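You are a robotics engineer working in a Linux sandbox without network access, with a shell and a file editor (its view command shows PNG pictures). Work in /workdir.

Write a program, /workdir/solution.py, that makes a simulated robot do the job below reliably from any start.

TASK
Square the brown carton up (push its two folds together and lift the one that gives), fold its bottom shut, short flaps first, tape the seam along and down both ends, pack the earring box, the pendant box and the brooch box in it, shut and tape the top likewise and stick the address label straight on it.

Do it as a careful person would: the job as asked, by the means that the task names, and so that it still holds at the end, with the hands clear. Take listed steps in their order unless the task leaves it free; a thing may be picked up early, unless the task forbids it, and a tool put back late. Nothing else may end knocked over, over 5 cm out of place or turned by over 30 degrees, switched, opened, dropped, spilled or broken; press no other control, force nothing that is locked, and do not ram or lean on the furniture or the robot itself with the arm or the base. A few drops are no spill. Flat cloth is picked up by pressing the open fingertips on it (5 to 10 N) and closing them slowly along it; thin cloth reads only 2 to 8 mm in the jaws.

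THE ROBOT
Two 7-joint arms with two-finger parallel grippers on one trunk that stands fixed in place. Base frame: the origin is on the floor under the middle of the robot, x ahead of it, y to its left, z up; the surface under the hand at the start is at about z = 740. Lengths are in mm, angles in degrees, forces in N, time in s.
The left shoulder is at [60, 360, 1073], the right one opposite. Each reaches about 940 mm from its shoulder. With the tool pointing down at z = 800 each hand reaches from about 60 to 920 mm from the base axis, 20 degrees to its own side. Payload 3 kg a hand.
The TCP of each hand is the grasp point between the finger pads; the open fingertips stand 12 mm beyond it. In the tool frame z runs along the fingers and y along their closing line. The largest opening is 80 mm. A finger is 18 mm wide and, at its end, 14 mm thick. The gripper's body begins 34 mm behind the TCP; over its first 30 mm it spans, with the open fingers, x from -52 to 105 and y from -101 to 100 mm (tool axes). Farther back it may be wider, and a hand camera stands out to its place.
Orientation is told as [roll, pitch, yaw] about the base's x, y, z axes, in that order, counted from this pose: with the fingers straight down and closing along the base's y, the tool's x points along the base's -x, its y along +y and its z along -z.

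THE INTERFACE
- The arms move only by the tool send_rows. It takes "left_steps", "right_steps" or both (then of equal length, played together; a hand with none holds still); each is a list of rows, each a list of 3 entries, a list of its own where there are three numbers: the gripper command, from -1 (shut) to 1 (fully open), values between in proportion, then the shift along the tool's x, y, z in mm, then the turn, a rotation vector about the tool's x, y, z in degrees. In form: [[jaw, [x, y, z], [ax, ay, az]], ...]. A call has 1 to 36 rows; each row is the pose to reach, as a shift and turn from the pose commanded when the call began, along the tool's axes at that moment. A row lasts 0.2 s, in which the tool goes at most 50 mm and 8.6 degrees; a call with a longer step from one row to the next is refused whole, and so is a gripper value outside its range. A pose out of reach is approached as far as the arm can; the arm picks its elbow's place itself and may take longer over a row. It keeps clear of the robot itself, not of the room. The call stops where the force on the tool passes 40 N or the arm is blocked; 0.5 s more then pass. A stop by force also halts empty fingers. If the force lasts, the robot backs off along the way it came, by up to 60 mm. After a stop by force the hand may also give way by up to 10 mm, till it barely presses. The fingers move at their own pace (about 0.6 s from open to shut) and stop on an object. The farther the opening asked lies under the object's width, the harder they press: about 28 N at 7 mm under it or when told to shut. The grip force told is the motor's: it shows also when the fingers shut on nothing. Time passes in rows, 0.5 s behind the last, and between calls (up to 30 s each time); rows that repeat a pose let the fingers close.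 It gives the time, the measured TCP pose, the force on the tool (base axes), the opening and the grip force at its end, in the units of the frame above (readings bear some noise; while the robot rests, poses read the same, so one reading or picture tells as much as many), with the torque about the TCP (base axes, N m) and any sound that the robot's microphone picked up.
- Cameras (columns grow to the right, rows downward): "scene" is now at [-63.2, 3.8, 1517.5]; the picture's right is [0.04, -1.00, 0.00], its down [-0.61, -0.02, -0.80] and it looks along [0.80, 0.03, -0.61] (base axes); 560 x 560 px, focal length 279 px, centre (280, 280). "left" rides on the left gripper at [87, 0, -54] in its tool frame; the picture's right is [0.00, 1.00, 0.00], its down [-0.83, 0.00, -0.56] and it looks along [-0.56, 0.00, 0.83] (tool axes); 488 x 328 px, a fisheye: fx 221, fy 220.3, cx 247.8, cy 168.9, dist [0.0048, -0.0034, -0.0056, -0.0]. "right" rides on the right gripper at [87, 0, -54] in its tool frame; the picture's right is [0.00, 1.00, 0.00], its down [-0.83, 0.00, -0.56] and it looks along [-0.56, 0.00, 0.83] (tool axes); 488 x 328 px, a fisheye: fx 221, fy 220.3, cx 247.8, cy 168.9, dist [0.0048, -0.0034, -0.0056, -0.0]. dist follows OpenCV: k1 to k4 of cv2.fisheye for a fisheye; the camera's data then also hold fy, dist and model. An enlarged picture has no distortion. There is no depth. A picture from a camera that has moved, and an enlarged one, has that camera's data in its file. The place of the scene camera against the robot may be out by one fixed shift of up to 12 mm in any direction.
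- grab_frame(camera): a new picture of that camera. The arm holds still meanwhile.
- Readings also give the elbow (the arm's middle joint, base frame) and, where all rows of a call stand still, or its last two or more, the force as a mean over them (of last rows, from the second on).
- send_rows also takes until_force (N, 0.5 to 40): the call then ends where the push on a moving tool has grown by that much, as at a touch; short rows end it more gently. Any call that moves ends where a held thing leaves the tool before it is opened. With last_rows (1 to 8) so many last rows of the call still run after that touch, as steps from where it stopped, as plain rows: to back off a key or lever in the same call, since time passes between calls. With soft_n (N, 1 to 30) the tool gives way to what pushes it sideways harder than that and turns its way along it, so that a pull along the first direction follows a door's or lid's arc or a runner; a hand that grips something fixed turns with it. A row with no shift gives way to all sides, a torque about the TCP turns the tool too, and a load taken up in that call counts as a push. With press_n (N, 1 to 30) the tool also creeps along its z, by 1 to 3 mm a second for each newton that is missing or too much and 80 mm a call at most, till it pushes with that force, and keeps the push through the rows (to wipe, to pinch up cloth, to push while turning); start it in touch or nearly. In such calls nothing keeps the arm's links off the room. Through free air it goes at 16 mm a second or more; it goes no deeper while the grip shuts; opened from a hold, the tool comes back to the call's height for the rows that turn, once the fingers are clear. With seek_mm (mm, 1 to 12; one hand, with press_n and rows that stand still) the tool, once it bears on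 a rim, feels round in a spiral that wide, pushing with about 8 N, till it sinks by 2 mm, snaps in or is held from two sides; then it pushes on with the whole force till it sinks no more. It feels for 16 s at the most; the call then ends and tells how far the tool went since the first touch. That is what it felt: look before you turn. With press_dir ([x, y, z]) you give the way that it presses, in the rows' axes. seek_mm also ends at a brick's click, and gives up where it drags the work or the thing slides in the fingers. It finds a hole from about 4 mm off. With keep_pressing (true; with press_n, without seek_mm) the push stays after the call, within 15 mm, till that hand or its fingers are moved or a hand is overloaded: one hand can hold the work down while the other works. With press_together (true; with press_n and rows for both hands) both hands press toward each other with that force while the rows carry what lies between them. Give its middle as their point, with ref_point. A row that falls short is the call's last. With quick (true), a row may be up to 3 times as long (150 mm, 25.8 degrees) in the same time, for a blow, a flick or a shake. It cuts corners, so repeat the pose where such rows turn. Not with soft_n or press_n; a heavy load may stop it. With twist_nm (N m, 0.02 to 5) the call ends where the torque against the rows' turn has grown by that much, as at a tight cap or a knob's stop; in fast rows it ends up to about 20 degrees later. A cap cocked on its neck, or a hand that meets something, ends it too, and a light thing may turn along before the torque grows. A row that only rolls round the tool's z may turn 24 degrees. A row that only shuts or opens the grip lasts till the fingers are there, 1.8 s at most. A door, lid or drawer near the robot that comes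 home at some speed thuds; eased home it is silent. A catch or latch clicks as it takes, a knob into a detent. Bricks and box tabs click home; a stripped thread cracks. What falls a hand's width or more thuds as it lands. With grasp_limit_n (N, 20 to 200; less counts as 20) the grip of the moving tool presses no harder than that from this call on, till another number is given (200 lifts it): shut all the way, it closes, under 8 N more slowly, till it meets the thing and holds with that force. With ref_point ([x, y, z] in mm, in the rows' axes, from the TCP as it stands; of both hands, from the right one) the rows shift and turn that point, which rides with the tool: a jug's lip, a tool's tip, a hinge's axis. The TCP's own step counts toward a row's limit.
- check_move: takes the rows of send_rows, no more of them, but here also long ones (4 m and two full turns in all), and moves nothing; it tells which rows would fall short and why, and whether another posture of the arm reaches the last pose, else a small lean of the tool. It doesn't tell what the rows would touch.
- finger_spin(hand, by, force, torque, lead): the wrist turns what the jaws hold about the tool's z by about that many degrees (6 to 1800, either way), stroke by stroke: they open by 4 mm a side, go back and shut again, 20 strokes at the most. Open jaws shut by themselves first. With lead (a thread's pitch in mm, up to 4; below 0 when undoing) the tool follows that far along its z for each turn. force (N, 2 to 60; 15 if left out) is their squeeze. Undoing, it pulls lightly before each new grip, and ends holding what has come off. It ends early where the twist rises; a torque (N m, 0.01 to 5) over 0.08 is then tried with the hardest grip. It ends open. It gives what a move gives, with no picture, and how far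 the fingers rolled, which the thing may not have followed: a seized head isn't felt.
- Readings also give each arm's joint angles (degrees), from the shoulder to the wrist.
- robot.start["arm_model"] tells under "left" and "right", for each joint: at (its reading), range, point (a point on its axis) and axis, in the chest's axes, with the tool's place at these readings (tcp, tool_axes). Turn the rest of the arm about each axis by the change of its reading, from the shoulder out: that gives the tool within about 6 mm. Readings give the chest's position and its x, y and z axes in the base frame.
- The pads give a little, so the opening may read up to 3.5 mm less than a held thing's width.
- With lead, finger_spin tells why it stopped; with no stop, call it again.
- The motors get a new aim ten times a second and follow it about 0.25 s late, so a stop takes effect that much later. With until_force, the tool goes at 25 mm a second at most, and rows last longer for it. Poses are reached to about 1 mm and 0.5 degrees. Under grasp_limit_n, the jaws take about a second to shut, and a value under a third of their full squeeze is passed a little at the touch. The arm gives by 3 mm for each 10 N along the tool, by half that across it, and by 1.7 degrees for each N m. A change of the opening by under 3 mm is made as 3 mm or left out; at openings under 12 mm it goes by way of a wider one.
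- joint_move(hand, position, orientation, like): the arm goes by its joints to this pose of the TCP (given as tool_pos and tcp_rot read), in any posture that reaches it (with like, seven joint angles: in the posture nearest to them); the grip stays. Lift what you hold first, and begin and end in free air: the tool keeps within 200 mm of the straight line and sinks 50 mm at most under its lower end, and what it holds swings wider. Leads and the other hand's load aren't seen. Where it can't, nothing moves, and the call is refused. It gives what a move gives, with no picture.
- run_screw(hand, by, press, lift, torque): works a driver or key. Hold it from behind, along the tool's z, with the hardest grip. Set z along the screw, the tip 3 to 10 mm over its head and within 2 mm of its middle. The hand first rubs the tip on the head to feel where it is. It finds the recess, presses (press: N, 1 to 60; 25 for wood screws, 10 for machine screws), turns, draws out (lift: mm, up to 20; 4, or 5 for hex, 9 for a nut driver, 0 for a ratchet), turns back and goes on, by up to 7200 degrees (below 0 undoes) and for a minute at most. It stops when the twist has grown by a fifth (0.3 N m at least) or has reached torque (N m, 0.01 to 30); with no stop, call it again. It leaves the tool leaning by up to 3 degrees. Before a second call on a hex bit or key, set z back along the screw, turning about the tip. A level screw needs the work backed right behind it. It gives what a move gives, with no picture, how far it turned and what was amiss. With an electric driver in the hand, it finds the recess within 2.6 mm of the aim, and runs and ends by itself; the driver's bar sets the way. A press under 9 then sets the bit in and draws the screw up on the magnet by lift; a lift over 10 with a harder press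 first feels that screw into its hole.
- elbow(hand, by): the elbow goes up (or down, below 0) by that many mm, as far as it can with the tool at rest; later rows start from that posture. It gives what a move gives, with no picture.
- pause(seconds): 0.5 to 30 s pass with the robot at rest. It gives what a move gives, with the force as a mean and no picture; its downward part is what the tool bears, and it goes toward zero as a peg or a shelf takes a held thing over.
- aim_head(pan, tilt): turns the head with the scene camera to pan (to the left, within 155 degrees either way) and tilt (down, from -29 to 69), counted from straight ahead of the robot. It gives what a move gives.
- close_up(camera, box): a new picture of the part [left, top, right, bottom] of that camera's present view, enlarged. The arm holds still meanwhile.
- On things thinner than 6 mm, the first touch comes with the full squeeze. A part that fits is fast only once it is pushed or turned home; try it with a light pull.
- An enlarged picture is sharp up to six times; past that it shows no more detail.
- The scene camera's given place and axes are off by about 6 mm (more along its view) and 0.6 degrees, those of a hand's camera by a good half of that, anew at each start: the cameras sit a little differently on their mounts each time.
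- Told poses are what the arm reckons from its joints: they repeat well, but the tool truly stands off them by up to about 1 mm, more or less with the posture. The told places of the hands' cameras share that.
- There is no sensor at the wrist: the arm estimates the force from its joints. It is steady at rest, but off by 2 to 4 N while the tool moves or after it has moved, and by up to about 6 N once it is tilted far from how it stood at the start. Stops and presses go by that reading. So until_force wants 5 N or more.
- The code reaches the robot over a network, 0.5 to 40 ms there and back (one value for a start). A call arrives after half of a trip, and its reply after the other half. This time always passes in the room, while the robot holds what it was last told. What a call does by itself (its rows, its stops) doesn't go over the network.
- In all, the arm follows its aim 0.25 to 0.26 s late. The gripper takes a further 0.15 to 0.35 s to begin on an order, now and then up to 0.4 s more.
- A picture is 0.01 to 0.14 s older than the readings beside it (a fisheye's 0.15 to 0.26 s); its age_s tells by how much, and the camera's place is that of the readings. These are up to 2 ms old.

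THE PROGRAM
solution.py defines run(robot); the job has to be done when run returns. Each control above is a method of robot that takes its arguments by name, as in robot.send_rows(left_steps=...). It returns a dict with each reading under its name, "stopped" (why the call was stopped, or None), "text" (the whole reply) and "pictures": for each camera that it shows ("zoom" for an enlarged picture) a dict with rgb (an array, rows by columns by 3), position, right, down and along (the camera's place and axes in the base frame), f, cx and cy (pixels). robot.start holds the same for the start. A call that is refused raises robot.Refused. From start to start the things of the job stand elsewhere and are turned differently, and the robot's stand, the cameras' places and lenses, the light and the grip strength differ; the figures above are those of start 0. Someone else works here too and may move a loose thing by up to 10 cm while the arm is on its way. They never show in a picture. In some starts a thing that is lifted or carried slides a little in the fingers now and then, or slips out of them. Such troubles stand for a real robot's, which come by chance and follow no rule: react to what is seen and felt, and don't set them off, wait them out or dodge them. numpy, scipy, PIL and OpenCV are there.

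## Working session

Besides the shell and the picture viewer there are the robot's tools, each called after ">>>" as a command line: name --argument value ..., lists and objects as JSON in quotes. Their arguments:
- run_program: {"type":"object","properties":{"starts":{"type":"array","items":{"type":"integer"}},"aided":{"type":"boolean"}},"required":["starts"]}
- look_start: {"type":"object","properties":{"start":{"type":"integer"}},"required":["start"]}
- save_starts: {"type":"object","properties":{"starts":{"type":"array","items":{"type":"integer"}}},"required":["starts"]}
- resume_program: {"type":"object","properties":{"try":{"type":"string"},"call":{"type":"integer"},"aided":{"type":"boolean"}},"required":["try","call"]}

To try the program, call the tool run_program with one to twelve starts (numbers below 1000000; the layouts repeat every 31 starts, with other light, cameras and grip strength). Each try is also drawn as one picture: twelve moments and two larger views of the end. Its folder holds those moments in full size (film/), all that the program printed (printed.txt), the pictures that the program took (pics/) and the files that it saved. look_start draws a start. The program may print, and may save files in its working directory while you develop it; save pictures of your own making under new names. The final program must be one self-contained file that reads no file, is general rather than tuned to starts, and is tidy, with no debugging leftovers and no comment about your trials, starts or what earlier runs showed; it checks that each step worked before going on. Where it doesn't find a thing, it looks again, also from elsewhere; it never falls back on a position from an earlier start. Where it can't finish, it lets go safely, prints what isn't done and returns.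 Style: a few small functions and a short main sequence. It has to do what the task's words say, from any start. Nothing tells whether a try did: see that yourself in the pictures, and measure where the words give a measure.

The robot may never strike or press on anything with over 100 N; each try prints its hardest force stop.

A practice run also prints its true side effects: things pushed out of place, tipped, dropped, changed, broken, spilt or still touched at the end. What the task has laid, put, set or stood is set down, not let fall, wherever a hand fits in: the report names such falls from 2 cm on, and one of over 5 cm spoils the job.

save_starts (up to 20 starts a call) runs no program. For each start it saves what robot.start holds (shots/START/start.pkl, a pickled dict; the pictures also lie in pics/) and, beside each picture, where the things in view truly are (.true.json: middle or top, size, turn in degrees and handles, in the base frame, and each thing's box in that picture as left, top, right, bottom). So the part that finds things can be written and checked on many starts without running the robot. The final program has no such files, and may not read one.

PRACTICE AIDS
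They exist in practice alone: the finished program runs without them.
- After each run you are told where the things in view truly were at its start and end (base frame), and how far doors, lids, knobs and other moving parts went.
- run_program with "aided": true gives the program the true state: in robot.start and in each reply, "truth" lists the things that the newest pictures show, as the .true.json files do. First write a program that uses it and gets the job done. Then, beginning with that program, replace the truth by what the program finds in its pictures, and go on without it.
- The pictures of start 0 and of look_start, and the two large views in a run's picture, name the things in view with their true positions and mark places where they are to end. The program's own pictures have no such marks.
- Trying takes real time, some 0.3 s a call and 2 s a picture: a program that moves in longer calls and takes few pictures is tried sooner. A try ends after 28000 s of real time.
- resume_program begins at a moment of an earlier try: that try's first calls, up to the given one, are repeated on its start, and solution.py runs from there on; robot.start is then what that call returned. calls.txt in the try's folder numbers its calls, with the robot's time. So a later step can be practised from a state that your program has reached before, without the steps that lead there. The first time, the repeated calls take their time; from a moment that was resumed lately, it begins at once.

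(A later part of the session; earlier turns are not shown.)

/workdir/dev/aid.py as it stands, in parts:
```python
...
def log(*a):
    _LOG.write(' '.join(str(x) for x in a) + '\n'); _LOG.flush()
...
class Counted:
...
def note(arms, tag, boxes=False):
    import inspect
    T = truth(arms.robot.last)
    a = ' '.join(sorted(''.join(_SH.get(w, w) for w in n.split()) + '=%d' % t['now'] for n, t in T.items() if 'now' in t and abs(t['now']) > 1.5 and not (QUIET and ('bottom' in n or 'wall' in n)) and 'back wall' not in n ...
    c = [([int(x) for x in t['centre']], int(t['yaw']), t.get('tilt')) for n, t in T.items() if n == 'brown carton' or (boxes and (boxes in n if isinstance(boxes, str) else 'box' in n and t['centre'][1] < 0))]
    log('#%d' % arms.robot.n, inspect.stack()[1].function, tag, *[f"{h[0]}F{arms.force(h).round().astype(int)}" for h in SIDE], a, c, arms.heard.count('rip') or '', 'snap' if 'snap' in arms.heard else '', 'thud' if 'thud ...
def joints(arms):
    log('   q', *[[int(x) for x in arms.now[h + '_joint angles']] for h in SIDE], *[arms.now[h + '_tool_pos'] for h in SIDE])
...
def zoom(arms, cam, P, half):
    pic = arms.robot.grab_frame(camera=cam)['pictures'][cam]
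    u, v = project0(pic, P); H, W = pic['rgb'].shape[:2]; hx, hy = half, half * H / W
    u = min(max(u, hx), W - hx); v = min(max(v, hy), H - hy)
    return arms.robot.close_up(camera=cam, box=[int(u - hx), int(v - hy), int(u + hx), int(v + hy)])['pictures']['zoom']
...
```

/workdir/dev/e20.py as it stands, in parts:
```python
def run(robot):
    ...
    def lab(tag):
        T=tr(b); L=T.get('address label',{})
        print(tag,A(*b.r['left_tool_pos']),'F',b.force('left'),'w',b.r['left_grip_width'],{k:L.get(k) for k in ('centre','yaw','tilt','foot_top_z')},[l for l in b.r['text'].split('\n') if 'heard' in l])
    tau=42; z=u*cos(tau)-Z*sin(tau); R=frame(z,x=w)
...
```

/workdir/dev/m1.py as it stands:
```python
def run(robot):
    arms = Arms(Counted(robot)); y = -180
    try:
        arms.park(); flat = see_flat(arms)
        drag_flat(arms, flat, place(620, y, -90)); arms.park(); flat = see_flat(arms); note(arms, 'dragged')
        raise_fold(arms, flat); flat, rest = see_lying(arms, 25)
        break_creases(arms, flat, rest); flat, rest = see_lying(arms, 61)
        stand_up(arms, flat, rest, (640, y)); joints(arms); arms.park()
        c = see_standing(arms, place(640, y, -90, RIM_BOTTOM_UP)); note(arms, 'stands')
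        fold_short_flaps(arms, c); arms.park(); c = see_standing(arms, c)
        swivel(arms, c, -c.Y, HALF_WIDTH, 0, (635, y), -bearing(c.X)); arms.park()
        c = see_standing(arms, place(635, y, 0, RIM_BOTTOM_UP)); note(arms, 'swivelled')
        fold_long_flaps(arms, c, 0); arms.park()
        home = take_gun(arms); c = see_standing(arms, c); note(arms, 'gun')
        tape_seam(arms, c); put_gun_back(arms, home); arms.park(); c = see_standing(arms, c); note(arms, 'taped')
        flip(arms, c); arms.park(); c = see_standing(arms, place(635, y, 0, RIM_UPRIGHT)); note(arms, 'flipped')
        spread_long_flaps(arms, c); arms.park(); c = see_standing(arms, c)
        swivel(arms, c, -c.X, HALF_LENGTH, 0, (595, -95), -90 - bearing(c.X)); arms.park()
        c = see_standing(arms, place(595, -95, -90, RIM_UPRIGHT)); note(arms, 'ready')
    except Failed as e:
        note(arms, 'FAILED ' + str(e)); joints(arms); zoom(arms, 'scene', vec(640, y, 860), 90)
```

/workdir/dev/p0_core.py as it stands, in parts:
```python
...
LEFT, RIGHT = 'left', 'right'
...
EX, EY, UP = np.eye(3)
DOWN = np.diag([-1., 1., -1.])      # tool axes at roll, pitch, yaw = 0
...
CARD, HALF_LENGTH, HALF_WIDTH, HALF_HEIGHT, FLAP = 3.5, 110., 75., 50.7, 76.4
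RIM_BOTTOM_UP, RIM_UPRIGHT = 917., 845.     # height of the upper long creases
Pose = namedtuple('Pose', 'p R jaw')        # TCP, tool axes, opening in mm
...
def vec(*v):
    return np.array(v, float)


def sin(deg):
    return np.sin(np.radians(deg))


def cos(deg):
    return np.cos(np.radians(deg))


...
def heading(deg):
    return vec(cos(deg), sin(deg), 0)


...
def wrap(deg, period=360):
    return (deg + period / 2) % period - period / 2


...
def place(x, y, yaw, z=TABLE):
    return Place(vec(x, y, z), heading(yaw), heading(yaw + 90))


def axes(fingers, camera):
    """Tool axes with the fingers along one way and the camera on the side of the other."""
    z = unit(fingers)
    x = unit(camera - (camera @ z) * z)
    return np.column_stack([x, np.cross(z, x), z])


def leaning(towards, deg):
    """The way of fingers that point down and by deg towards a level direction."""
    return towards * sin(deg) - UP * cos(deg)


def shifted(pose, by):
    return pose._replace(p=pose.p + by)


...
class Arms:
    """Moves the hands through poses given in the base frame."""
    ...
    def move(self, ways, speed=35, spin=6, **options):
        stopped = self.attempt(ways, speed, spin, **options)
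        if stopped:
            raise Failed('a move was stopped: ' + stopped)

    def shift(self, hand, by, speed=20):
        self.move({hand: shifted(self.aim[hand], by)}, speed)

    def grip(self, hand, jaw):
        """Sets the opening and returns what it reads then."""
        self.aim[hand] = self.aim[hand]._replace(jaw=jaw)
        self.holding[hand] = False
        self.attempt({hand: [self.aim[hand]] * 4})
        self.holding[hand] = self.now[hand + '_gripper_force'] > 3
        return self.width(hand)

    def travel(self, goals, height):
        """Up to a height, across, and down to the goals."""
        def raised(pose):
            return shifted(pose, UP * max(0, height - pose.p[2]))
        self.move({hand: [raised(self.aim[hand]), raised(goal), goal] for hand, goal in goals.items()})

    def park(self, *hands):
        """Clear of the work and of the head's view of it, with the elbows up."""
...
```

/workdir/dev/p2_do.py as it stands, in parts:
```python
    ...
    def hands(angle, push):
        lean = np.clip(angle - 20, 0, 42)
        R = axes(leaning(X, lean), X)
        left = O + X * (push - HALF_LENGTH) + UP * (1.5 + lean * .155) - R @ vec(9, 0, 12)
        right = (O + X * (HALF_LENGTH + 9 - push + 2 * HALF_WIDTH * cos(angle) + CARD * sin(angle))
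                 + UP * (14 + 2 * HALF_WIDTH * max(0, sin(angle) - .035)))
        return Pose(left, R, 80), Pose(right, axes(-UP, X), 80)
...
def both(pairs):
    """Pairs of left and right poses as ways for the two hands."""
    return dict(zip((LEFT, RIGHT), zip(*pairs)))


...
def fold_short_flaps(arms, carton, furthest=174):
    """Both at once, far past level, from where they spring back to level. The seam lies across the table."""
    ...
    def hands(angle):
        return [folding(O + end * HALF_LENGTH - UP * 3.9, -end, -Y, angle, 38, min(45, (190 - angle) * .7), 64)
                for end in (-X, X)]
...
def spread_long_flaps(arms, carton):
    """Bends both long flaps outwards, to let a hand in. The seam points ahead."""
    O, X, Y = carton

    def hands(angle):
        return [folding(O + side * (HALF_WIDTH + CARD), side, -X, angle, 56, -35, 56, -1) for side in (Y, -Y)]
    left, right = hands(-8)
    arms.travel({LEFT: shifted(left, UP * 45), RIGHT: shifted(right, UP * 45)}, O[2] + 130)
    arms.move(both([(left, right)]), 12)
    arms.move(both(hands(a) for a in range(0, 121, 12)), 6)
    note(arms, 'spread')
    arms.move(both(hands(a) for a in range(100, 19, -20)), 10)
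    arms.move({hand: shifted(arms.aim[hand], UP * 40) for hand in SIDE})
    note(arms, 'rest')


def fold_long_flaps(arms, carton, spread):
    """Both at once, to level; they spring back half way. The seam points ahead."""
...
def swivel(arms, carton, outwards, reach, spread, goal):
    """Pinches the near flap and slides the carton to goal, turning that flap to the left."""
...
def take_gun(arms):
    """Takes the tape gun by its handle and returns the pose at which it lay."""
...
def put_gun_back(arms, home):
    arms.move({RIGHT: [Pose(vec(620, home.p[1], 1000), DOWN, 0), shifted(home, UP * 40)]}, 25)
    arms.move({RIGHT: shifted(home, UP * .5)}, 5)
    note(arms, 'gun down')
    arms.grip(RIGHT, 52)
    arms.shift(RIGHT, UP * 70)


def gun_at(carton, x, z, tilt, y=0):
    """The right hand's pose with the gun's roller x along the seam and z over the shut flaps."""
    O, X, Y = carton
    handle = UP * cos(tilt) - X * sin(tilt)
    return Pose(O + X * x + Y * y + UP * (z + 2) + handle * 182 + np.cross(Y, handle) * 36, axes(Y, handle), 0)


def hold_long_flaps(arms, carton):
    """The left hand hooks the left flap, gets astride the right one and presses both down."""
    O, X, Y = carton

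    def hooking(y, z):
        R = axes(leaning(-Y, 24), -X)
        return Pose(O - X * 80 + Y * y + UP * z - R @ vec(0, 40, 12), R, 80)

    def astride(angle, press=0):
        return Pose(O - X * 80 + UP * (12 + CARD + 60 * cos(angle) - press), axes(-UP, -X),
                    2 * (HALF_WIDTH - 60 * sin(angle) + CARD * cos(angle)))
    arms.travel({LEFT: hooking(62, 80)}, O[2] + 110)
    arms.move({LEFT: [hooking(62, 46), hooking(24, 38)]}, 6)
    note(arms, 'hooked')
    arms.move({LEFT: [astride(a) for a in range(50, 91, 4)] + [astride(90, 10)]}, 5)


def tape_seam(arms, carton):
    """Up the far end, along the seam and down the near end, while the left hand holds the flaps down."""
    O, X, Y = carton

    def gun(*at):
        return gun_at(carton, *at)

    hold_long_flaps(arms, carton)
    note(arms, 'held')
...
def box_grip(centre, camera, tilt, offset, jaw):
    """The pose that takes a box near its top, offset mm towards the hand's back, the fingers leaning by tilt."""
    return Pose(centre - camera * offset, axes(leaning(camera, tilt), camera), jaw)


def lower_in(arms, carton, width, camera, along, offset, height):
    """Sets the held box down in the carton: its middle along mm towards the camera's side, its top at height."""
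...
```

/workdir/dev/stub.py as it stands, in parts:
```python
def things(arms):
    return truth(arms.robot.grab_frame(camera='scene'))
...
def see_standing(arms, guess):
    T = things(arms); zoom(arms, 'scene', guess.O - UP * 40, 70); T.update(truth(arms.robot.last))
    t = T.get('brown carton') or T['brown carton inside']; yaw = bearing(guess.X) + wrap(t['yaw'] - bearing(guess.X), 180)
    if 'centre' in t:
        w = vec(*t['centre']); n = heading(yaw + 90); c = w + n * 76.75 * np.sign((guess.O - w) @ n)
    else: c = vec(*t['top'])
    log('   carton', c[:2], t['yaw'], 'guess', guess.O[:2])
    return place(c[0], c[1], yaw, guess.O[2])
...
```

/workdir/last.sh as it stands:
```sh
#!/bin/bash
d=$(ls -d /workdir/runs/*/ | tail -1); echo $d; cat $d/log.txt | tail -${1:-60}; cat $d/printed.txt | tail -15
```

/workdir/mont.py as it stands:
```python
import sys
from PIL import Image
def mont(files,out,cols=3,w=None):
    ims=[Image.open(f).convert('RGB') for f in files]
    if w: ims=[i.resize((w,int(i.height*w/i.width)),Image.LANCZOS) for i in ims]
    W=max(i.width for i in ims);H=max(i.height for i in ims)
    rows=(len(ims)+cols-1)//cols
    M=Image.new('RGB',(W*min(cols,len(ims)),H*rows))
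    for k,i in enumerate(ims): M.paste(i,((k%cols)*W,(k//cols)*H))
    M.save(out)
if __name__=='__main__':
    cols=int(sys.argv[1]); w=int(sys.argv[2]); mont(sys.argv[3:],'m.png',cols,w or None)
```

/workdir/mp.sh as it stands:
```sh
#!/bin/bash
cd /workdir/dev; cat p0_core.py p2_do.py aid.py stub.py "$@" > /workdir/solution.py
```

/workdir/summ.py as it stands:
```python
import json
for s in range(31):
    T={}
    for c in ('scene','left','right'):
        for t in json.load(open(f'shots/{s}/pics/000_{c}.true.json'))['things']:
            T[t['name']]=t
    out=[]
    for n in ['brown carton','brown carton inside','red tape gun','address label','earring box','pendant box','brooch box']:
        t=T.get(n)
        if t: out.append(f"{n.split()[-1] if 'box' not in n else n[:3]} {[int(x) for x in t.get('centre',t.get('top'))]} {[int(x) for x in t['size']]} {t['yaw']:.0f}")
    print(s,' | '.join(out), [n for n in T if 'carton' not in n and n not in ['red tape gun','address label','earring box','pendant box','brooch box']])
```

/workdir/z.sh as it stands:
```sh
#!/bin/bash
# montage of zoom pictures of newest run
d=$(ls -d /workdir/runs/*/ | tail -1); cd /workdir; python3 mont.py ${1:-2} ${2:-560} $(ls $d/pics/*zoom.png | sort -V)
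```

```bash
cd /workdir; python3 - <<'E'
s=open('dev/p2_do.py').read()
old=s[s.index("def hold_long_flaps"):s.index("def tape_seam(arms, carton):")]
new='''def hold_long_flaps(arms, carton):
    """The left fingers get astride both long flaps and press them down."""
    O, X, Y = carton

    def astride(angle, press=0):
        return Pose(O - X * 80 + UP * (12 + CARD + 60 * cos(angle) - press), axes(-UP, -X),
                    min(80, 2 * (HALF_WIDTH - 60 * sin(angle) + CARD * cos(angle))))
    arms.travel({LEFT: astride(30, -25)}, O[2] + 110)
    arms.move({LEFT: [astride(a) for a in range(30, 91, 4)] + [astride(90, 10)]}, 5)


'''
s=s.replace(old,new)
s=s.replace("for a in range(0, 121, 12)), 6)\n    note(arms, 'spread')\n    arms.move(both(hands(a) for a in range(100, 19, -20)), 10)","for a in range(0, 101, 10)), 6)\n    note(arms, 'spread')\n    arms.move(both(hands(a) for a in range(80, 19, -20)), 10)")
open('dev/p2_do.py','w').write(s)
E
cat > dev/m3.py <<'E'
def run(robot):
    arms = Arms(Counted(robot)); y = -180
    try:
        c = see_standing(arms, place(635, y, 0, RIM_UPRIGHT)); note(arms, 'flipped')
        spread_long_flaps(arms, c); arms.park(); c = see_standing(arms, c)
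        swivel(arms, c, -c.X, HALF_LENGTH, 0, (595, -95)); arms.park()
        c = see_standing(arms, place(595, -95, -90, RIM_UPRIGHT)); note(arms, 'ready')
        for name, w, cam, along, off, h in (('earring box', 52, 1, 48, 15, 773.5), ('pendant box', 52, -1, 30, 0, 771.5), ('brooch box', 45, -1, 25, 0, 803.5)):
            t = things(arms)[name]; top = vec(*t['centre'][:2], t['foot_top_z'][1])
            az = t['yaw'] + (90 if name != 'brooch box' else 0); az = wrap(az - 60, 180) + 60 if name != 'earring box' else wrap(az, 90)
            g = box_grip(top + UP * 1, heading(az), 22, off, w + 24)
            arms.travel({LEFT: shifted(g, UP * 50)}, 960); arms.move({LEFT: g}, 10); arms.grip(LEFT, w - 2.5)
            arms.shift(LEFT, UP * 40, 10); arms.travel({LEFT: Pose(vec(560, 250, 980), DOWN, w - 2.5)}, 980); c = see_standing(arms, c)
            lower_in(arms, c, w, c.Y * cam, along, off, h + 1); arms.park(LEFT)
        c = see_standing(arms, c); note(arms, 'packed', 1)
        fold_short_flaps(arms, c); arms.park(); c = see_standing(arms, c)
        swivel(arms, c, -c.Y, HALF_WIDTH, 48, (625, y)); arms.park()
        c = see_standing(arms, place(625, y, 0, RIM_UPRIGHT)); note(arms, 'swivelled', 1)
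        fold_long_flaps(arms, c, 48); arms.park()
        home = take_gun(arms); c = see_standing(arms, c); note(arms, 'gun')
        tape_seam(arms, c); put_gun_back(arms, home); arms.park(); c = see_standing(arms, c); note(arms, 'taped')
    except Failed as e:
        note(arms, 'FAILED ' + str(e)); joints(arms); zoom(arms, 'scene', vec(640, y, 860), 90)
QUIET = True
E
./mp.sh m3.py; python3 summ.py | cut -c1-220
```

```text
0 carton [729, -187, 742] [220, 101, 4] -104 | inside [686, -177, 818] [208, 138] -104 | gun [725, -541, 769] [307, 125, 58] 8 | label [804, 21, 815] [76, 114, 0] -90 | ear [606, 71, 755] [52, 52, 30] -10 | pen [721, 157
1 carton [710, -149, 742] [220, 101, 4] -64 | inside [670, -168, 818] [208, 138] -64 | gun [766, -484, 769] [307, 125, 58] 10 | label [908, 179, 815] [76, 114, 0] -92 | ear [796, 85, 755] [52, 52, 30] 18 | pen [756, 248,
2 carton [668, -182, 742] [220, 101, 4] -97 | inside [624, -177, 818] [208, 138] -97 | label [852, 97, 815] [76, 114, 0] -94 | ear [690, -5, 755] [52, 52, 30] 87 | pen [674, 206, 754] [52, 85, 28] 101 | bro [812, -20, 75
3 carton [680, -186, 742] [220, 101, 4] -74 | inside [637, -198, 818] [208, 138] -74 | label [879, 11, 815] [76, 114, 0] -98 | ear [620, 41, 755] [52, 52, 30] 161 | pen [681, 157, 754] [52, 85, 28] 137 | bro [705, -12, 7
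4 carton [715, -120, 742] [220, 101, 4] -90 | inside [670, -120, 818] [208, 138] -90 | label [840, 135, 815] [76, 114, 0] -90 | ear [723, 204, 755] [52, 52, 30] 68 | pen [587, 212, 754] [52, 85, 28] 167 | bro [691, 111, 
5 carton [715, -270, 742] [220, 101, 4] -90 | inside [670, -270, 818] [208, 138] -90 | label [840, -15, 815] [76, 114, 0] -90 | ear [597, -24, 755] [52, 52, 30] 143 | pen [698, 119, 754] [52, 85, 28] -50 | bro [749, -40,
6 carton [730, -254, 742] [220, 101, 4] -99 | inside [686, -247, 818] [208, 138] -99 | gun [749, -621, 769] [307, 125, 58] 10 | label [840, 35, 815] [76, 114, 0] -90 | ear [653, 165, 755] [52, 52, 30] -102 | pen [860, -8
7 carton [715, -220, 742] [220, 101, 4] -90 | inside [670, -220, 818] [208, 138] -90 | label [840, 35, 815] [76, 114, 0] -90 | ear [597, 0, 755] [52, 52, 30] -44 | pen [584, 166, 754] [52, 85, 28] -99 | bro [735, 62, 756
8 carton [743, -186, 742] [220, 101, 4] -96 | inside [699, -181, 818] [208, 138] -96 | label [869, 86, 815] [76, 114, 0] -76 | ear [611, 24, 755] [52, 52, 30] 179 | pen [630, 181, 754] [52, 85, 28] 76 | bro [747, 81, 756
9 inside [699, -141, 818] [208, 138] -114 | label [747, 199, 815] [76, 114, 0] -79 | ear [632, 47, 755] [52, 52, 30] -144 | pen [631, 229, 754] [52, 85, 28] -140 | bro [729, 51, 756] [56, 45, 32] -166 ['label feeder']
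10 carton [685, -142, 742] [220, 101, 4] -77 | inside [642, -152, 818] [208, 138] -77 | label [894, 125, 815] [76, 114, 0] -110 | ear [770, 171, 755] [52, 52, 30] -7 | pen [646, 234, 754] [52, 85, 28] -28 | bro [732, 32,
11 carton [668, -186, 742] [220, 101, 4] -97 | inside [624, -181, 818] [208, 138] -97 | gun [755, -617, 769] [307, 125, 58] -1 | label [772, 64, 815] [76, 114, 0] -87 | ear [620, 12, 755] [52, 52, 30] -56 | pen [629, 164
12 carton [714, -146, 742] [220, 101, 4] -79 | inside [670, -155, 818] [208, 138] -79 | label [882, 154, 815] [76, 114, 0] -108 | ear [784, 292, 755] [52, 52, 30] -101 | pen [772, 144, 754] [52, 85, 28] 150 | bro [685, 3
13 carton [715, -120, 742] [220, 101, 4] -90 | inside [670, -120, 818] [208, 138] -90 | gun [749, -521, 769] [307, 125, 58] 10 | label [840, 135, 815] [76, 114, 0] -90 | ear [730, 163, 755] [52, 52, 30] 152 | pen [567, 1
14 carton [683, -167, 742] [220, 101, 4] -65 | inside [642, -186, 818] [208, 138] -65 | label [827, 145, 815] [76, 114, 0] -107 | ear [678, 63, 755] [52, 52, 30] 5 | pen [831, 13, 754] [52, 85, 28] -101 | bro [623, 157, 
15 carton [673, -141, 742] [220, 101, 4] -82 | inside [629, -148, 818] [208, 138] -82 | label [895, 163, 815] [76, 114, 0] -112 | ear [674, 140, 755] [52, 52, 30] -143 | pen [776, 242, 754] [52, 85, 28] 165 | bro [786, 5
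16 carton [672, -306, 742] [220, 101, 4] -87 | inside [628, -308, 818] [208, 138] -87 | label [858, -4, 815] [76, 114, 0] -89 | ear [702, 27, 755] [52, 52, 30] -179 | pen [624, -46, 754] [52, 85, 28] 7 | bro [757, -133, 
17 carton [691, -157, 742] [220, 101, 4] -94 | inside [646, -154, 818] [208, 138] -94 | gun [777, -512, 769] [307, 125, 58] 8 | label [812, 129, 815] [76, 114, 0] -77 | ear [645, 122, 755] [52, 52, 30] 70 | pen [607, 253
18 carton [730, -295, 742] [220, 101, 4] -95 | inside [686, -292, 818] [208, 138] -95 | label [856, 11, 815] [76, 114, 0] -83 | ear [663, -113, 755] [52, 52, 30] -16 | pen [736, 106, 754] [52, 85, 28] 92 | bro [608, 17, 
19 carton [667, -108, 742] [220, 101, 4] -96 | inside [623, -103, 818] [208, 138] -96 | gun [760, -494, 769] [307, 125, 58] 13 | label [801, 240, 815] [76, 114, 0] -79 | ear [712, 117, 755] [52, 52, 30] -134 | pen [626, 
20 carton [650, -164, 742] [220, 101, 4] -91 | inside [605, -164, 818] [208, 138] -91 | label [841, 148, 815] [76, 114, 0] -83 | ear [621, 175, 755] [52, 52, 30] 40 | pen [736, 119, 754] [52, 85, 28] -112 | bro [718, 1, 
21 carton [643, -160, 742] [220, 101, 4] -92 | inside [598, -158, 818] [208, 138] -92 | label [873, 54, 815] [76, 114, 0] -94 | ear [590, 136, 755] [52, 52, 30] 4 | pen [768, 72, 754] [52, 85, 28] -57 | bro [768, 191, 75
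22 inside [670, -270, 818] [208, 138] -90 | label [840, -15, 815] [76, 114, 0] -90 | ear [738, 62, 755] [52, 52, 30] -22 | pen [629, -19, 754] [52, 85, 28] -85 | bro [609, -111, 756] [56, 45, 32] -82 []
23 carton [705, -203, 742] [220, 101, 4] -77 | inside [661, -213, 818] [208, 138] -77 | label [838, 142, 815] [76, 114, 0] -83 | ear [758, -5, 755] [52, 52, 30] 154 | pen [696, 188, 754] [52, 85, 28] -93 | bro [877, -12,
24 carton [705, -98, 742] [220, 101, 4] -88 | inside [661, -99, 818] [208, 138] -88 | label [840, 135, 815] [76, 114, 0] -90 | ear [574, 87, 755] [52, 52, 30] -161 | pen [704, 83, 754] [52, 85, 28] 175 | bro [719, 265, 7
25 carton [698, -102, 742] [220, 101, 4] -77 | inside [654, -111, 818] [208, 138] -77 | gun [767, -522, 769] [307, 125, 58] 7 | label [828, 275, 815] [76, 114, 0] -69 | ear [682, 225, 755] [52, 52, 30] -7 | pen [688, 338
26 carton [715, -172, 742] [220, 101, 4] -94 | inside [670, -169, 818] [208, 138] -94 | label [828, 80, 815] [76, 114, 0] -65 | ear [612, 18, 755] [52, 52, 30] 151 | pen [660, 134, 754] [52, 85, 28] -44 | bro [713, 36, 7
27 carton [690, -201, 742] [220, 101, 4] -103 | inside [646, -191, 818] [208, 138] -103 | label [852, 137, 815] [76, 114, 0] -72 | ear [601, 147, 755] [52, 52, 30] -131 | pen [709, 145, 754] [52, 85, 28] 38 | bro [700, 3
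28 carton [679, -154, 742] [220, 101, 4] -84 | inside [635, -159, 818] [208, 138] -84 | label [828, 102, 815] [76, 114, 0] -75 | ear [618, 64, 755] [52, 52, 30] -135 | pen [713, 58, 754] [52, 85, 28] -2 | bro [658, 216, 
29 carton [650, -111, 742] [220, 101, 4] -82 | inside [606, -117, 818] [208, 138] -82 | label [857, 222, 815] [76, 114, 0] -80 | ear [672, 292, 755] [52, 52, 30] -49 | pen [829, 68, 754] [52, 85, 28] 56 | bro [632, 69, 7
30 carton [715, -170, 742] [220, 101, 4] -90 | inside [670, -170, 818] [208, 138] -90 | label [840, 85, 815] [76, 114, 0] -90 | ear [615, 4, 755] [52, 52, 30] -58 | pen [643, 169, 754] [52, 85, 28] 24 | bro [782, 193, 75
```

>>> resume_program --try "037_start21" --call 122 --aided true

```text
start 21: the program ran to its end; ended at 631 s after 142 calls; force stops 0; side effects: none; picture: runs/046_start21/film.png
truly, at the start (base frame, mm): brown carton middle [643.0, -160.0, 742.0], turned -92.0 degrees; earring box middle [590.0, 136.0, 755.0], turned 4.0 degrees; brown carton inside top [598.0, -158.0, 818.0], turned -92.0 degrees; pendant box middle [768.0, 72.0, 754.0], turned -57.0 degrees; brooch box middle [768.0, 191.0, 756.0], turned -169.0 degrees; address label middle [873.0, 54.0, 815.0], turned -94.0 degrees; brown carton back bottom flap middle [548.0, -306.0, 751.0], turned to 0.0 degrees (shut 90.0, open 0.0); brown carton back wall middle [637.0, -310.0, 751.0], turned to 178.0 degrees (shut 90.0, open 0.0); brown carton front bottom flap middle [554.0, -156.0, 742.0], turned to 0.0 degrees (shut 90.0, open 0.0); brown carton left bottom flap middle [559.0, -121.0, 748.0], turned to 0.0 degrees (shut 90.0, open 0.0); brown carton left wall middle [644.0, -125.0, 748.0], turned to 2.0 degrees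 (shut 90.0, open 0.0); brown carton back top flap middle [725.0, -313.0, 751.0], turned to 0.0 degrees (shut 90.0, open 0.0); brown carton front top flap middle [731.0, -164.0, 742.0], turned to 0.0 degrees (shut 90.0, open 0.0); brown carton left top flap middle [729.0, -128.0, 748.0], turned to 0.0 degrees (shut 90.0, open 0.0); label feeder middle [899.0, 52.0, 777.0], turned -94.0 degrees
truly, at the end (base frame, mm): brown carton middle [625.0, -103.0, 792.0], turned 0.0 degrees; earring box middle [633.0, -224.0, 758.0], turned -87.0 degrees; pendant box middle [625.0, -156.0, 757.0], turned 3.0 degrees; brooch box middle [844.0, 165.0, 756.0], turned -173.0 degrees; address label middle [873.0, 54.0, 815.0], turned -94.0 degrees; brown carton back top flap middle [629.0, -219.0, 843.0], turned to 90.1 degrees (shut 90.0, open 0.0); brown carton back wall middle [629.0, -257.0, 792.0], turned to 91.2 degrees (shut 90.0, open 0.0); brown carton left top flap middle [553.0, -180.0, 839.0], turned to 90.0 degrees (shut 90.0, open 0.0); brown carton left wall middle [515.0, -181.0, 792.0], turned to 88.8 degrees (shut 90.0, open 0.0); brown carton right top flap middle [701.0, -180.0, 839.0], turned to 90.0 degrees (shut 90.0, open 0.0); brown carton front top flap middle [625.0, -141.0, 843.0], turned to 90.3 degrees (shut 90.0, open 0.0); red tape gun middle [821.0, -592.0, 769.0], turned 12.0 degrees; brown carton right wall middle [739.0, -179.0, 792.0], turned to 88.8 degrees (shut 90.0, open 0.0)
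truly, parts that move: brown carton back bottom flap turns from 90 (shut) to 0 (open) degrees: 0 at the start, 0 to 90.2 on the way, 90 at the end; brown carton back wall turns from 90 (shut) to 0 (open) degrees: 178 at the start, 91.1 to 178 on the way, 91.2 at the end; brown carton front bottom flap turns from 90 (shut) to 0 (open) degrees: 0 at the start, 0 to 90.2 on the way, 90 at the end; brown carton left bottom flap turns from 90 (shut) to 0 (open) degrees: 0 at the start, 0 to 89.9 on the way, 89.8 at the end; brown carton left wall turns from 90 (shut) to 0 (open) degrees: 2 at the start, 2 to 88.9 on the way, 88.8 at the end; brown carton back top flap turns from 90 (shut) to 0 (open) degrees: 0 at the start, -94.3 to 90.3 on the way, 90.1 at the end; brown carton front top flap turns from 90 (shut) to 0 (open) degrees: 0 at the start, -94.9 to 90.3 on the way, 90.3 at the end; brown carton left top flap turns from 90 (shut) to 0 (open) degrees: 0 at the start, 0 to 168.3 on the way, 90 at the end
```

```bash
cd /workdir; ./last.sh
```

```text
/workdir/runs/046_start21/
   carton [ 641.  -181.4] 177.0 guess [ 635. -180.]
#3 run flipped lF[-2  0 -1] rF[0 0 0]  [([637, -258, 792], 177, 90)]   
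#6 spread_long_flaps spread lF[-1 -2  5] rF[1 2 5] Bt=-94 Ft=-94 [([637, -259, 792], 177, 90)]   
#8 spread_long_flaps rest lF[-1  0 -1] rF[-1  0  1] Bt=-46 Ft=-47 [([637, -259, 792], 177, 90)]   
   carton [ 641.  -182.4] 177.0 guess [ 641.  -181.4]
#17 swivel turned lF[-2  0 -2] rF[0 0 2] Bt=-46 Ft=-47 [([515, -95, 792], 89, 90)]   
   carton [591.7 -95.3] 89.0 guess [595. -95.]
#23 run ready lF[-1  0 -1] rF[0 0 0] Ft=-47 [([515, -94, 792], 89, 90)]   
   carton [591.7 -95.3] 89.0 guess [591.7 -95.3]
#37 lower_in down lF[-2  0 -1] rF[0 0 0] Bt=-46 [([523, -94, 792], 86, 90), ([641, -96, 765], -1, 0)]   
#39 lower_in out lF[-1  0 -2] rF[0 0 0] Bt=-46 Ft=-47 [([524, -94, 792], 86, 90), ([641, -96, 759], -1, 0)]   
   carton [ 582.7 -111.7] 91.0 guess [591.7 -95.3]
#54 lower_in down lF[-6  3 18] rF[1 0 0] Ft=-46 [([506, -113, 792], 91, 90), ([626, -105, 758], 3, 0), ([557, -113, 771], 91, 21)]   
#56 lower_in out lF[-1  0  0] rF[2 0 0] Bt=-46 Ft=-46 [([506, -113, 792], 91, 90), ([626, -106, 759], 3, 0), ([557, -113, 772], 91, 21)]   
   carton [ 582.7 -111.7] 91.0 guess [ 582.7 -111.7]
#71 lower_in down lF[-2  1  1] rF[ 1 -1  0] Ft=-46 [([506, -113, 792], 91, 90), ([626, -106, 759], 3, 0), ([557, -113, 772], 91, 21)]   
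#73 lower_in out lF[-2  0  0] rF[ 1 -1  1] Bt=-46 Ft=-46 [([506, -113, 792], 91, 90), ([626, -106, 759], 3, 0), ([557, -113, 772], 91, 21)]   
   carton [ 582.7 -111.7] 91.0 guess [ 582.7 -111.7]
#77 run packed lF[ 0 -1  0] rF[ 0 -1  1] Bt=-46 Ft=-46 [([506, -113, 792], 91, 90), ([626, -106, 759], 3, 0), ([557, -113, 772], 91, 21)]   
#81 fold_short_flaps over lF[-2 -2  0] rF[-1  4  4] Bt=-46 Lt=168 Rt=164 [([506, -113, 792], 91, 90)]   
#83 fold_short_flaps rest lF[-1  0 -2] rF[0 1 1] Bt=-46 Ft=-46 Lt=88 Rt=86 [([506, -113, 792], 90, 90)]   
   carton [ 582.8 -113. ] 90.0 guess [ 582.7 -111.7]
#91 swivel turned lF[-1 -1 -1] rF[1 1 1] Bt=-46 Ft=-47 Lt=88 Rt=86 [([625, -103, 792], 1, 90)]   
   carton [ 624.  -179.8] 0.0 guess [ 625. -180.]
#98 run swivelled lF[-2  0 -2] rF[0 0 2] Bt=-46 Ft=-47 Lt=88 Rt=86 [([624, -103, 792], 0, 90), ([631, -224, 759], -88, 0), ([625, -155, 758], 3, 0)]   
#101 fold_long_flaps shut lF[0 5 5] rF[-1 -3  7] Bt=89 Ft=86 Lt=89 Rt=89 [([625, -101, 792], 0, 90)]   
#103 fold_long_flaps rest lF[ 0  0 -1] rF[0 0 1] Bt=41 Ft=38 Lt=88 Rt=87 [([625, -101, 792], 0, 90)]   
   carton [ 625.  -177.8] 0.0 guess [ 624.  -179.8]
#116 run gun lF[-2  0 -1] rF[ 0  0 -4] Bt=41 [([625, -101, 792], 0, 90)]   
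#118 tape_seam held lF[-3  1 11] rF[ 0  0 -4] Bt=90 Ft=90 Lt=90 Rt=90 [([624, -103, 792], 0, 90)]   
#120 tape_seam far end lF[-3  2 12] rF[ 7  1 -2] Bt=90 Ft=90 Lt=90 Rt=90 [([624, -103, 792], 0, 90)] 1  
#122 tape_seam on top lF[-3  1 11] rF[0 0 5] Bt=90 Ft=90 Lt=90 Rt=90 [([624, -103, 792], 0, 90)] 7 snap 
#126 tape_seam along lF[-1  0  0] rF[ 0 -1  0] Bt=90 Ft=90 Lt=90 Rt=90 [([624, -103, 792], 0, 90)] 14 snap 
#130 tape_seam near end lF[-3  3 18] rF[-6  2 -3] Bt=90 Ft=90 Lt=90 Rt=90 [([626, -104, 792], 0, 90)] 17 snap 
#131 tape_seam cut lF[-2  2 19] rF[-4 -1 -3] Bt=90 Ft=90 Lt=90 Rt=90 [([626, -104, 792], 0, 90)] 17 snap 
#135 put_gun_back gun down lF[-1  0  0] rF[ 0  0 -3] Bt=90 Ft=90 Lt=90 Rt=90 [([625, -103, 792], 0, 90)] 17 snap 
   carton [ 625.  -179.8] 0.0 guess [ 625.  -177.8]
#142 run taped lF[-2 -1  0] rF[0 0 0] Bt=90 Ft=90 Lt=90 Rt=90 [([625, -103, 792], 0, 90)] 17 snap 
```

```bash
cd /workdir; ls runs/046_start21/pics | tail -5; grep -h "tape_seam" runs/037_start21/log.txt; python3 mont.py 1 800 $(ls runs/046_start21/pics/*zoom.png | sort -V | tail -1)
```

```text
302_scene.png
303_scene.json
303_scene.png
304_zoom.json
304_zoom.png
#83 tape_seam held lF[-1  2 15] rF[ 1 -1 -4] Bb=90 Fb=90 Lb=90 Lw=88 Rb=90 [([635, -258, 866], -2, 90)] 
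#85 tape_seam far end lF[-2  2 16] rF[ 7 -1 -3] Bb=90 Fb=90 Lb=90 Lw=88 Rb=90 [([634, -258, 866], -2, 90)] 
#87 tape_seam on top lF[-1  1 14] rF[1 0 9] Bb=90 Fb=90 Lb=90 Lw=88 Rb=90 [([634, -258, 866], -2, 90)] rip, rip, riprip, rip
#91 tape_seam along lF[-2  0  1] rF[-1  1  3] Bb=90 Fb=90 Lb=90 Lw=88 Rb=90 [([634, -257, 866], -2, 90)] prip, riprip, rip, rip, rip, riprip, rip
#95 tape_seam near end lF[-2  0 26] rF[-7  1 -2] Bb=90 Fb=90 Lb=90 Lw=88 Rb=90 [([635, -259, 866], -2, 90)] prip, rip, rip, rip, riprip, riprip, rip
#96 tape_seam cut lF[-2  1 25] rF[-6  0 -3] Bb=90 Fb=90 Lb=90 Lw=88 Rb=90 [([635, -259, 866], -2, 90)] , rip, rip, rip, riprip, riprip, ripsnap
```

View /workdir/m.png

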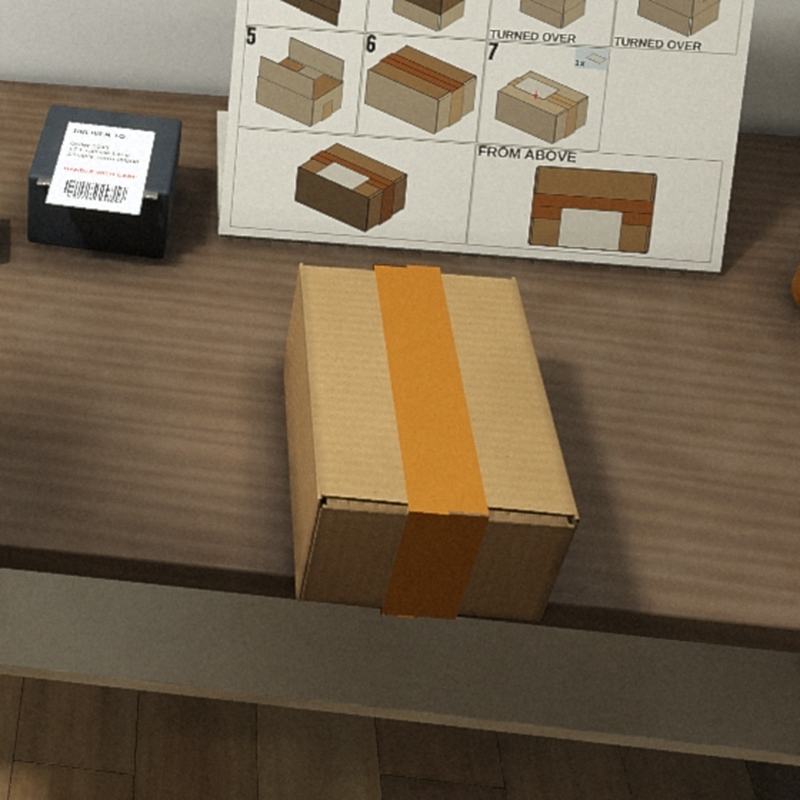

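```bash
cd /workdir; tail -1 runs/046_start21/calls.txt; cat > dev/m2.py <<'E'
def run(robot):
    arms = Arms(Counted(robot)); y = -180
    try:
        arms.travel({LEFT: Pose(vec(760, -170, 900), axes(-UP, heading(30)), 80)}, 960)
        zoom(arms, 'left', vec(738, -180, 800), 110)
        arms.travel({LEFT: Pose(vec(680, -20, 900), axes(-UP, heading(90)), 80)}, 960)
        zoom(arms, 'left', vec(680, -180, 830), 110)
    except Failed as e:
        note(arms, 'FAILED ' + str(e)); joints(arms); zoom(arms, 'scene', vec(640, y, 860), 90)
QUIET = True
E
./mp.sh m2.py
```

```text
264 631.4 s close_up
```

>>> resume_program --try "046_start21" --call 264 --aided true

```text
start 21: the program ran to its end; ended at 634 s after 3 calls; force stops 0; side effects: none; picture: runs/047_start21/film.png
truly, at the start (base frame, mm): brown carton middle [643.0, -160.0, 742.0], turned -92.0 degrees; earring box middle [590.0, 136.0, 755.0], turned 4.0 degrees; brown carton inside top [598.0, -158.0, 818.0], turned -92.0 degrees; pendant box middle [768.0, 72.0, 754.0], turned -57.0 degrees; brooch box middle [768.0, 191.0, 756.0], turned -169.0 degrees; address label middle [873.0, 54.0, 815.0], turned -94.0 degrees; brown carton back bottom flap middle [548.0, -306.0, 751.0], turned to 0.0 degrees (shut 90.0, open 0.0); brown carton back wall middle [637.0, -310.0, 751.0], turned to 178.0 degrees (shut 90.0, open 0.0); brown carton front bottom flap middle [554.0, -156.0, 742.0], turned to 0.0 degrees (shut 90.0, open 0.0); brown carton left bottom flap middle [559.0, -121.0, 748.0], turned to 0.0 degrees (shut 90.0, open 0.0); brown carton left wall middle [644.0, -125.0, 748.0], turned to 2.0 degrees (shut 90.0, open 0.0); brown carton back top flap middle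 [725.0, -313.0, 751.0], turned to 0.0 degrees (shut 90.0, open 0.0); brown carton front top flap middle [731.0, -164.0, 742.0], turned to 0.0 degrees (shut 90.0, open 0.0); brown carton left top flap middle [729.0, -128.0, 748.0], turned to 0.0 degrees (shut 90.0, open 0.0); label feeder middle [899.0, 52.0, 777.0], turned -94.0 degrees
truly, at the end (base frame, mm): brown carton middle [625.0, -103.0, 792.0], turned 0.0 degrees; earring box middle [632.0, -224.0, 758.0], turned -88.0 degrees; pendant box middle [625.0, -156.0, 757.0], turned 3.0 degrees; brooch box middle [844.0, 165.0, 756.0], turned -173.0 degrees; address label middle [873.0, 54.0, 815.0], turned -94.0 degrees; brown carton right top flap middle [700.0, -180.0, 839.0], turned to 90.0 degrees (shut 90.0, open 0.0); brown carton front top flap middle [625.0, -141.0, 843.0], turned to 90.3 degrees (shut 90.0, open 0.0); brown carton right wall middle [738.0, -179.0, 792.0], turned to 88.8 degrees (shut 90.0, open 0.0); brown carton back top flap middle [628.0, -219.0, 843.0], turned to 90.2 degrees (shut 90.0, open 0.0); brown carton left top flap middle [553.0, -180.0, 839.0], turned to 90.0 degrees (shut 90.0, open 0.0); brown carton back wall middle [628.0, -257.0, 792.0], turned to 91.2 degrees (shut 90.0, open 0.0); brown carton left wall middle [515.0, -181.0, 792.0], turned to 88.8 degrees (shut 90.0, open 0.0); label feeder middle [899.0, 52.0, 777.0], turned -94.0 degrees; carton leaflet middle [979.0, -259.0, 873.0], turned -90.0 degrees; red tape gun middle [821.0, -592.0, 769.0], turned 12.0 degrees
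truly, parts that move: brown carton back bottom flap turns from 90 (shut) to 0 (open) degrees: 0 at the start, 0 to 0 on the way, 0 at the end; brown carton back wall turns from 90 (shut) to 0 (open) degrees: 178 at the start, 91.1 to 178 on the way, 91.2 at the end; brown carton front bottom flap turns from 90 (shut) to 0 (open) degrees: 0 at the start, 0 to 90 on the way, 90 at the end; brown carton left bottom flap turns from 90 (shut) to 0 (open) degrees: 0 at the start, 0 to 89.9 on the way, 89.7 at the end; brown carton left wall turns from 90 (shut) to 0 (open) degrees: 2 at the start, 2 to 88.9 on the way, 88.8 at the end; brown carton back top flap turns from 90 (shut) to 0 (open) degrees: 0 at the start, -94.3 to 90.3 on the way, 90.2 at the end; brown carton front top flap turns from 90 (shut) to 0 (open) degrees: 0 at the start, -94.9 to 90.3 on the way, 90.3 at the end; brown carton left top flap turns from 90 (shut) to 0 (open) degrees: 0 at the start, 0 to 168.3 on the way, 90 at the end
```

```bash
cd /workdir; ./last.sh; ./z.sh 2 560
```

```text
/workdir/runs/047_start21/
#1 run FAILED a move was stopped: left hand out of reach, approached as far as the arm can: row 22 (row 22: the arm is stretched; short by 8.0 mm and 2.0 degrees) lF[-2  1 -1] rF[0 0 1] Bt=90 Ft=90 Lt=90 Rt=90 [([625, -103, 792], 0, 90)]   
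   q [23, 69, 39, 26, -36, 88, -83] [-8, -6, -6, 131, -1, 55, -14] [723.4, -85.3, 974.7] [540.5, -490.1, 1040.1]
```

View /workdir/m.png

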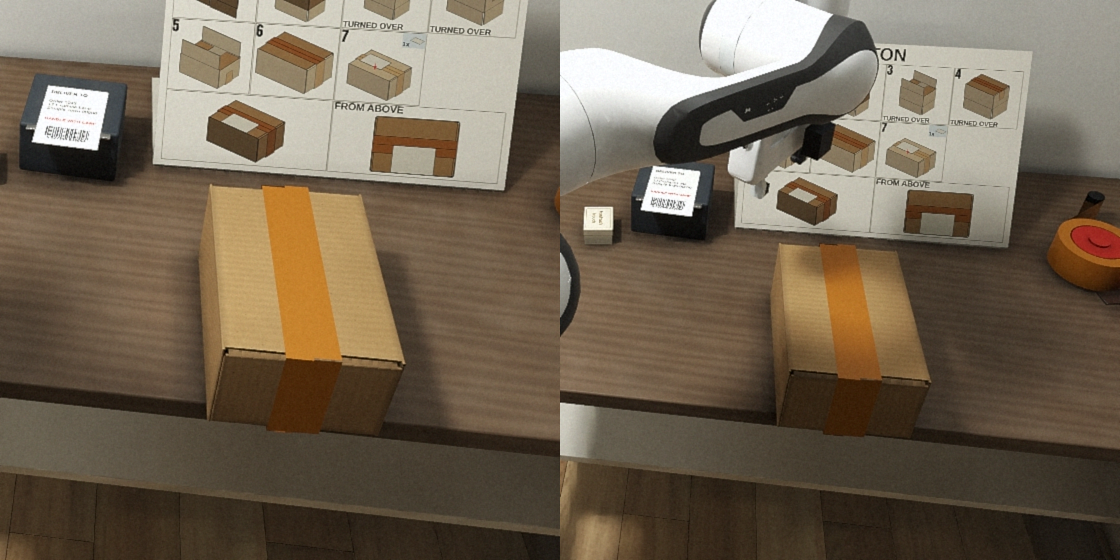

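```bash
cd /workdir; cat > dev/m2.py <<'E'
def run(robot):
    arms = Arms(Counted(robot)); y = -180
    try:
        arms.travel({RIGHT: Pose(vec(790, -270, 830), axes(leaning(EX, 10), heading(-10)), 80)}, 900)
        zoom(arms, 'right', vec(738, -180, 800), 110)
        arms.travel({RIGHT: Pose(vec(470, -300, 850), axes(-UP, heading(-140)), 80)}, 900)
        zoom(arms, 'right', vec(512, -180, 800), 110)
    except Failed as e:
        note(arms, 'FAILED ' + str(e)); joints(arms); zoom(arms, 'scene', vec(640, y, 860), 90)
QUIET = True
E
./mp.sh m2.py
```

```text
(no output)
```

>>> resume_program --try "046_start21" --call 264

```text
start 21: the program ran to its end; ended at 642 s after 6 calls; force stops 0; side effects: none; picture: runs/048_start21/film.png
truly, at the start (base frame, mm): brown carton middle [643.0, -160.0, 742.0], turned -92.0 degrees; earring box middle [590.0, 136.0, 755.0], turned 4.0 degrees; brown carton inside top [598.0, -158.0, 818.0], turned -92.0 degrees; pendant box middle [768.0, 72.0, 754.0], turned -57.0 degrees; brooch box middle [768.0, 191.0, 756.0], turned -169.0 degrees; address label middle [873.0, 54.0, 815.0], turned -94.0 degrees; brown carton back bottom flap middle [548.0, -306.0, 751.0], turned to 0.0 degrees (shut 90.0, open 0.0); brown carton back wall middle [637.0, -310.0, 751.0], turned to 178.0 degrees (shut 90.0, open 0.0); brown carton front bottom flap middle [554.0, -156.0, 742.0], turned to 0.0 degrees (shut 90.0, open 0.0); brown carton left bottom flap middle [559.0, -121.0, 748.0], turned to 0.0 degrees (shut 90.0, open 0.0); brown carton left wall middle [644.0, -125.0, 748.0], turned to 2.0 degrees (shut 90.0, open 0.0); brown carton back top flap middle [725.0, -313.0, 751.0], turned to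 0.0 degrees (shut 90.0, open 0.0); brown carton front top flap middle [731.0, -164.0, 742.0], turned to 0.0 degrees (shut 90.0, open 0.0); brown carton left top flap middle [729.0, -128.0, 748.0], turned to 0.0 degrees (shut 90.0, open 0.0); label feeder middle [899.0, 52.0, 777.0], turned -94.0 degrees
truly, at the end (base frame, mm): brown carton middle [625.0, -103.0, 792.0], turned 0.0 degrees; brooch box middle [844.0, 165.0, 756.0], turned -173.0 degrees; address label middle [873.0, 54.0, 815.0], turned -94.0 degrees; brown carton left wall middle [515.0, -181.0, 792.0], turned to 88.8 degrees (shut 90.0, open 0.0); brown carton left top flap middle [553.0, -180.0, 839.0], turned to 90.0 degrees (shut 90.0, open 0.0); brown carton back wall middle [628.0, -257.0, 792.0], turned to 91.2 degrees (shut 90.0, open 0.0); brown carton back top flap middle [628.0, -219.0, 843.0], turned to 90.2 degrees (shut 90.0, open 0.0); brown carton left bottom flap middle [553.0, -180.0, 745.0], turned to 89.7 degrees (shut 90.0, open 0.0); brown carton back bottom flap middle [628.0, -219.0, 742.0], turned to 90.0 degrees (shut 90.0, open 0.0); brown carton front top flap middle [625.0, -141.0, 843.0], turned to 90.3 degrees (shut 90.0, open 0.0); brown carton front bottom flap middle [625.0, -141.0, 742.0], turned to 90.0 degrees (shut 90.0, open 0.0); brown carton right wall middle [738.0, -179.0, 792.0], turned to 88.8 degrees (shut 90.0, open 0.0)
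truly, parts that move: brown carton back bottom flap turns from 90 (shut) to 0 (open) degrees: 0 at the start, 0 to 90 on the way, 90 at the end; brown carton back wall turns from 90 (shut) to 0 (open) degrees: 178 at the start, 91.2 to 178 on the way, 91.2 at the end; brown carton front bottom flap turns from 90 (shut) to 0 (open) degrees: 0 at the start, 0 to 90 on the way, 90 at the end; brown carton left bottom flap turns from 90 (shut) to 0 (open) degrees: 0 at the start, 0 to 89.7 on the way, 89.7 at the end; brown carton left wall turns from 90 (shut) to 0 (open) degrees: 2 at the start, 2 to 88.8 on the way, 88.8 at the end; brown carton back top flap turns from 90 (shut) to 0 (open) degrees: 0 at the start, 0 to 90.2 on the way, 90.2 at the end; brown carton front top flap turns from 90 (shut) to 0 (open) degrees: 0 at the start, 0 to 90.3 on the way, 90.3 at the end; brown carton left top flap turns from 90 (shut) to 0 (open) degrees: 0 at the start, 0 to 90 on the way, 90 at the end
```

```bash
cd /workdir; ./last.sh; python3 mont.py 2 560 $(ls runs/048_start21/pics/*zoom.png | sort -V | tail -2)
```

```text
/workdir/runs/048_start21/
```

View /workdir/m.png

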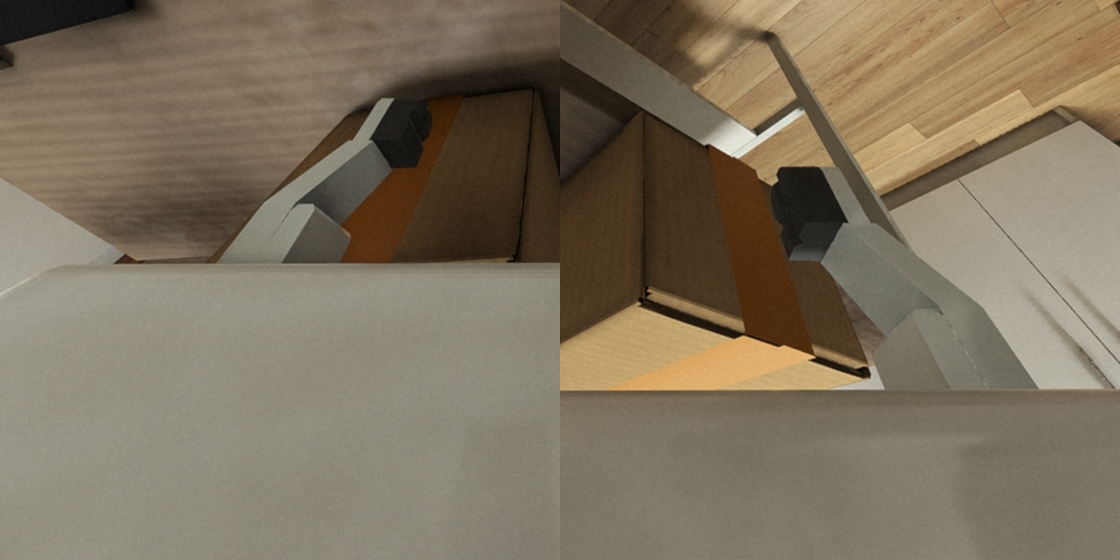

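```bash
cd /workdir; cat > dev/m2.py <<'E'
def run(robot):
    arms = Arms(Counted(robot)); y = -180
    c = place(625, -177.8, 0, RIM_UPRIGHT); gun = lambda *a: gun_at(c, *a)
    arms.aim[RIGHT] = arms.aim[RIGHT]._replace(jaw=0)
    try:
        arms.move({RIGHT: [gun(60, 20, 0, -200), gun(140, 0, -10, -110), gun(140, -50, -10)]}, 25)
        zoom(arms, 'right', c.O + EX * 120 - UP * 30, 60)
        arms.move({RIGHT: gun(114, -50, -10)}, 4); note(arms, 'far')
        corner = [gun(113.5 + 2.5 * (1 - a / 90) * cos(a), (2.5 + a / 14) * sin(a), a / 7 - 10) for a in (20, 45, 70, 90)]
        for i, g in enumerate([gun(116, -40, -10), gun(116, -20, -10), gun(116, 0, -10)] + corner + [gun(90, 9, 3), gun(40, 9, 3)]):
            arms.heard = ''
            arms.move({RIGHT: g}, 4, 3); note(arms, i); log(arms.heard)
            if i in (1, 2, 4, 6, 7): zoom(arms, 'right', c.O + EX * 110 - UP * 10, 60)
    except Failed as e:
        note(arms, 'FAILED ' + str(e)); joints(arms); zoom(arms, 'scene', vec(640, y, 860), 90)
QUIET = True
E
./mp.sh m2.py
```

```text
(no output)
```

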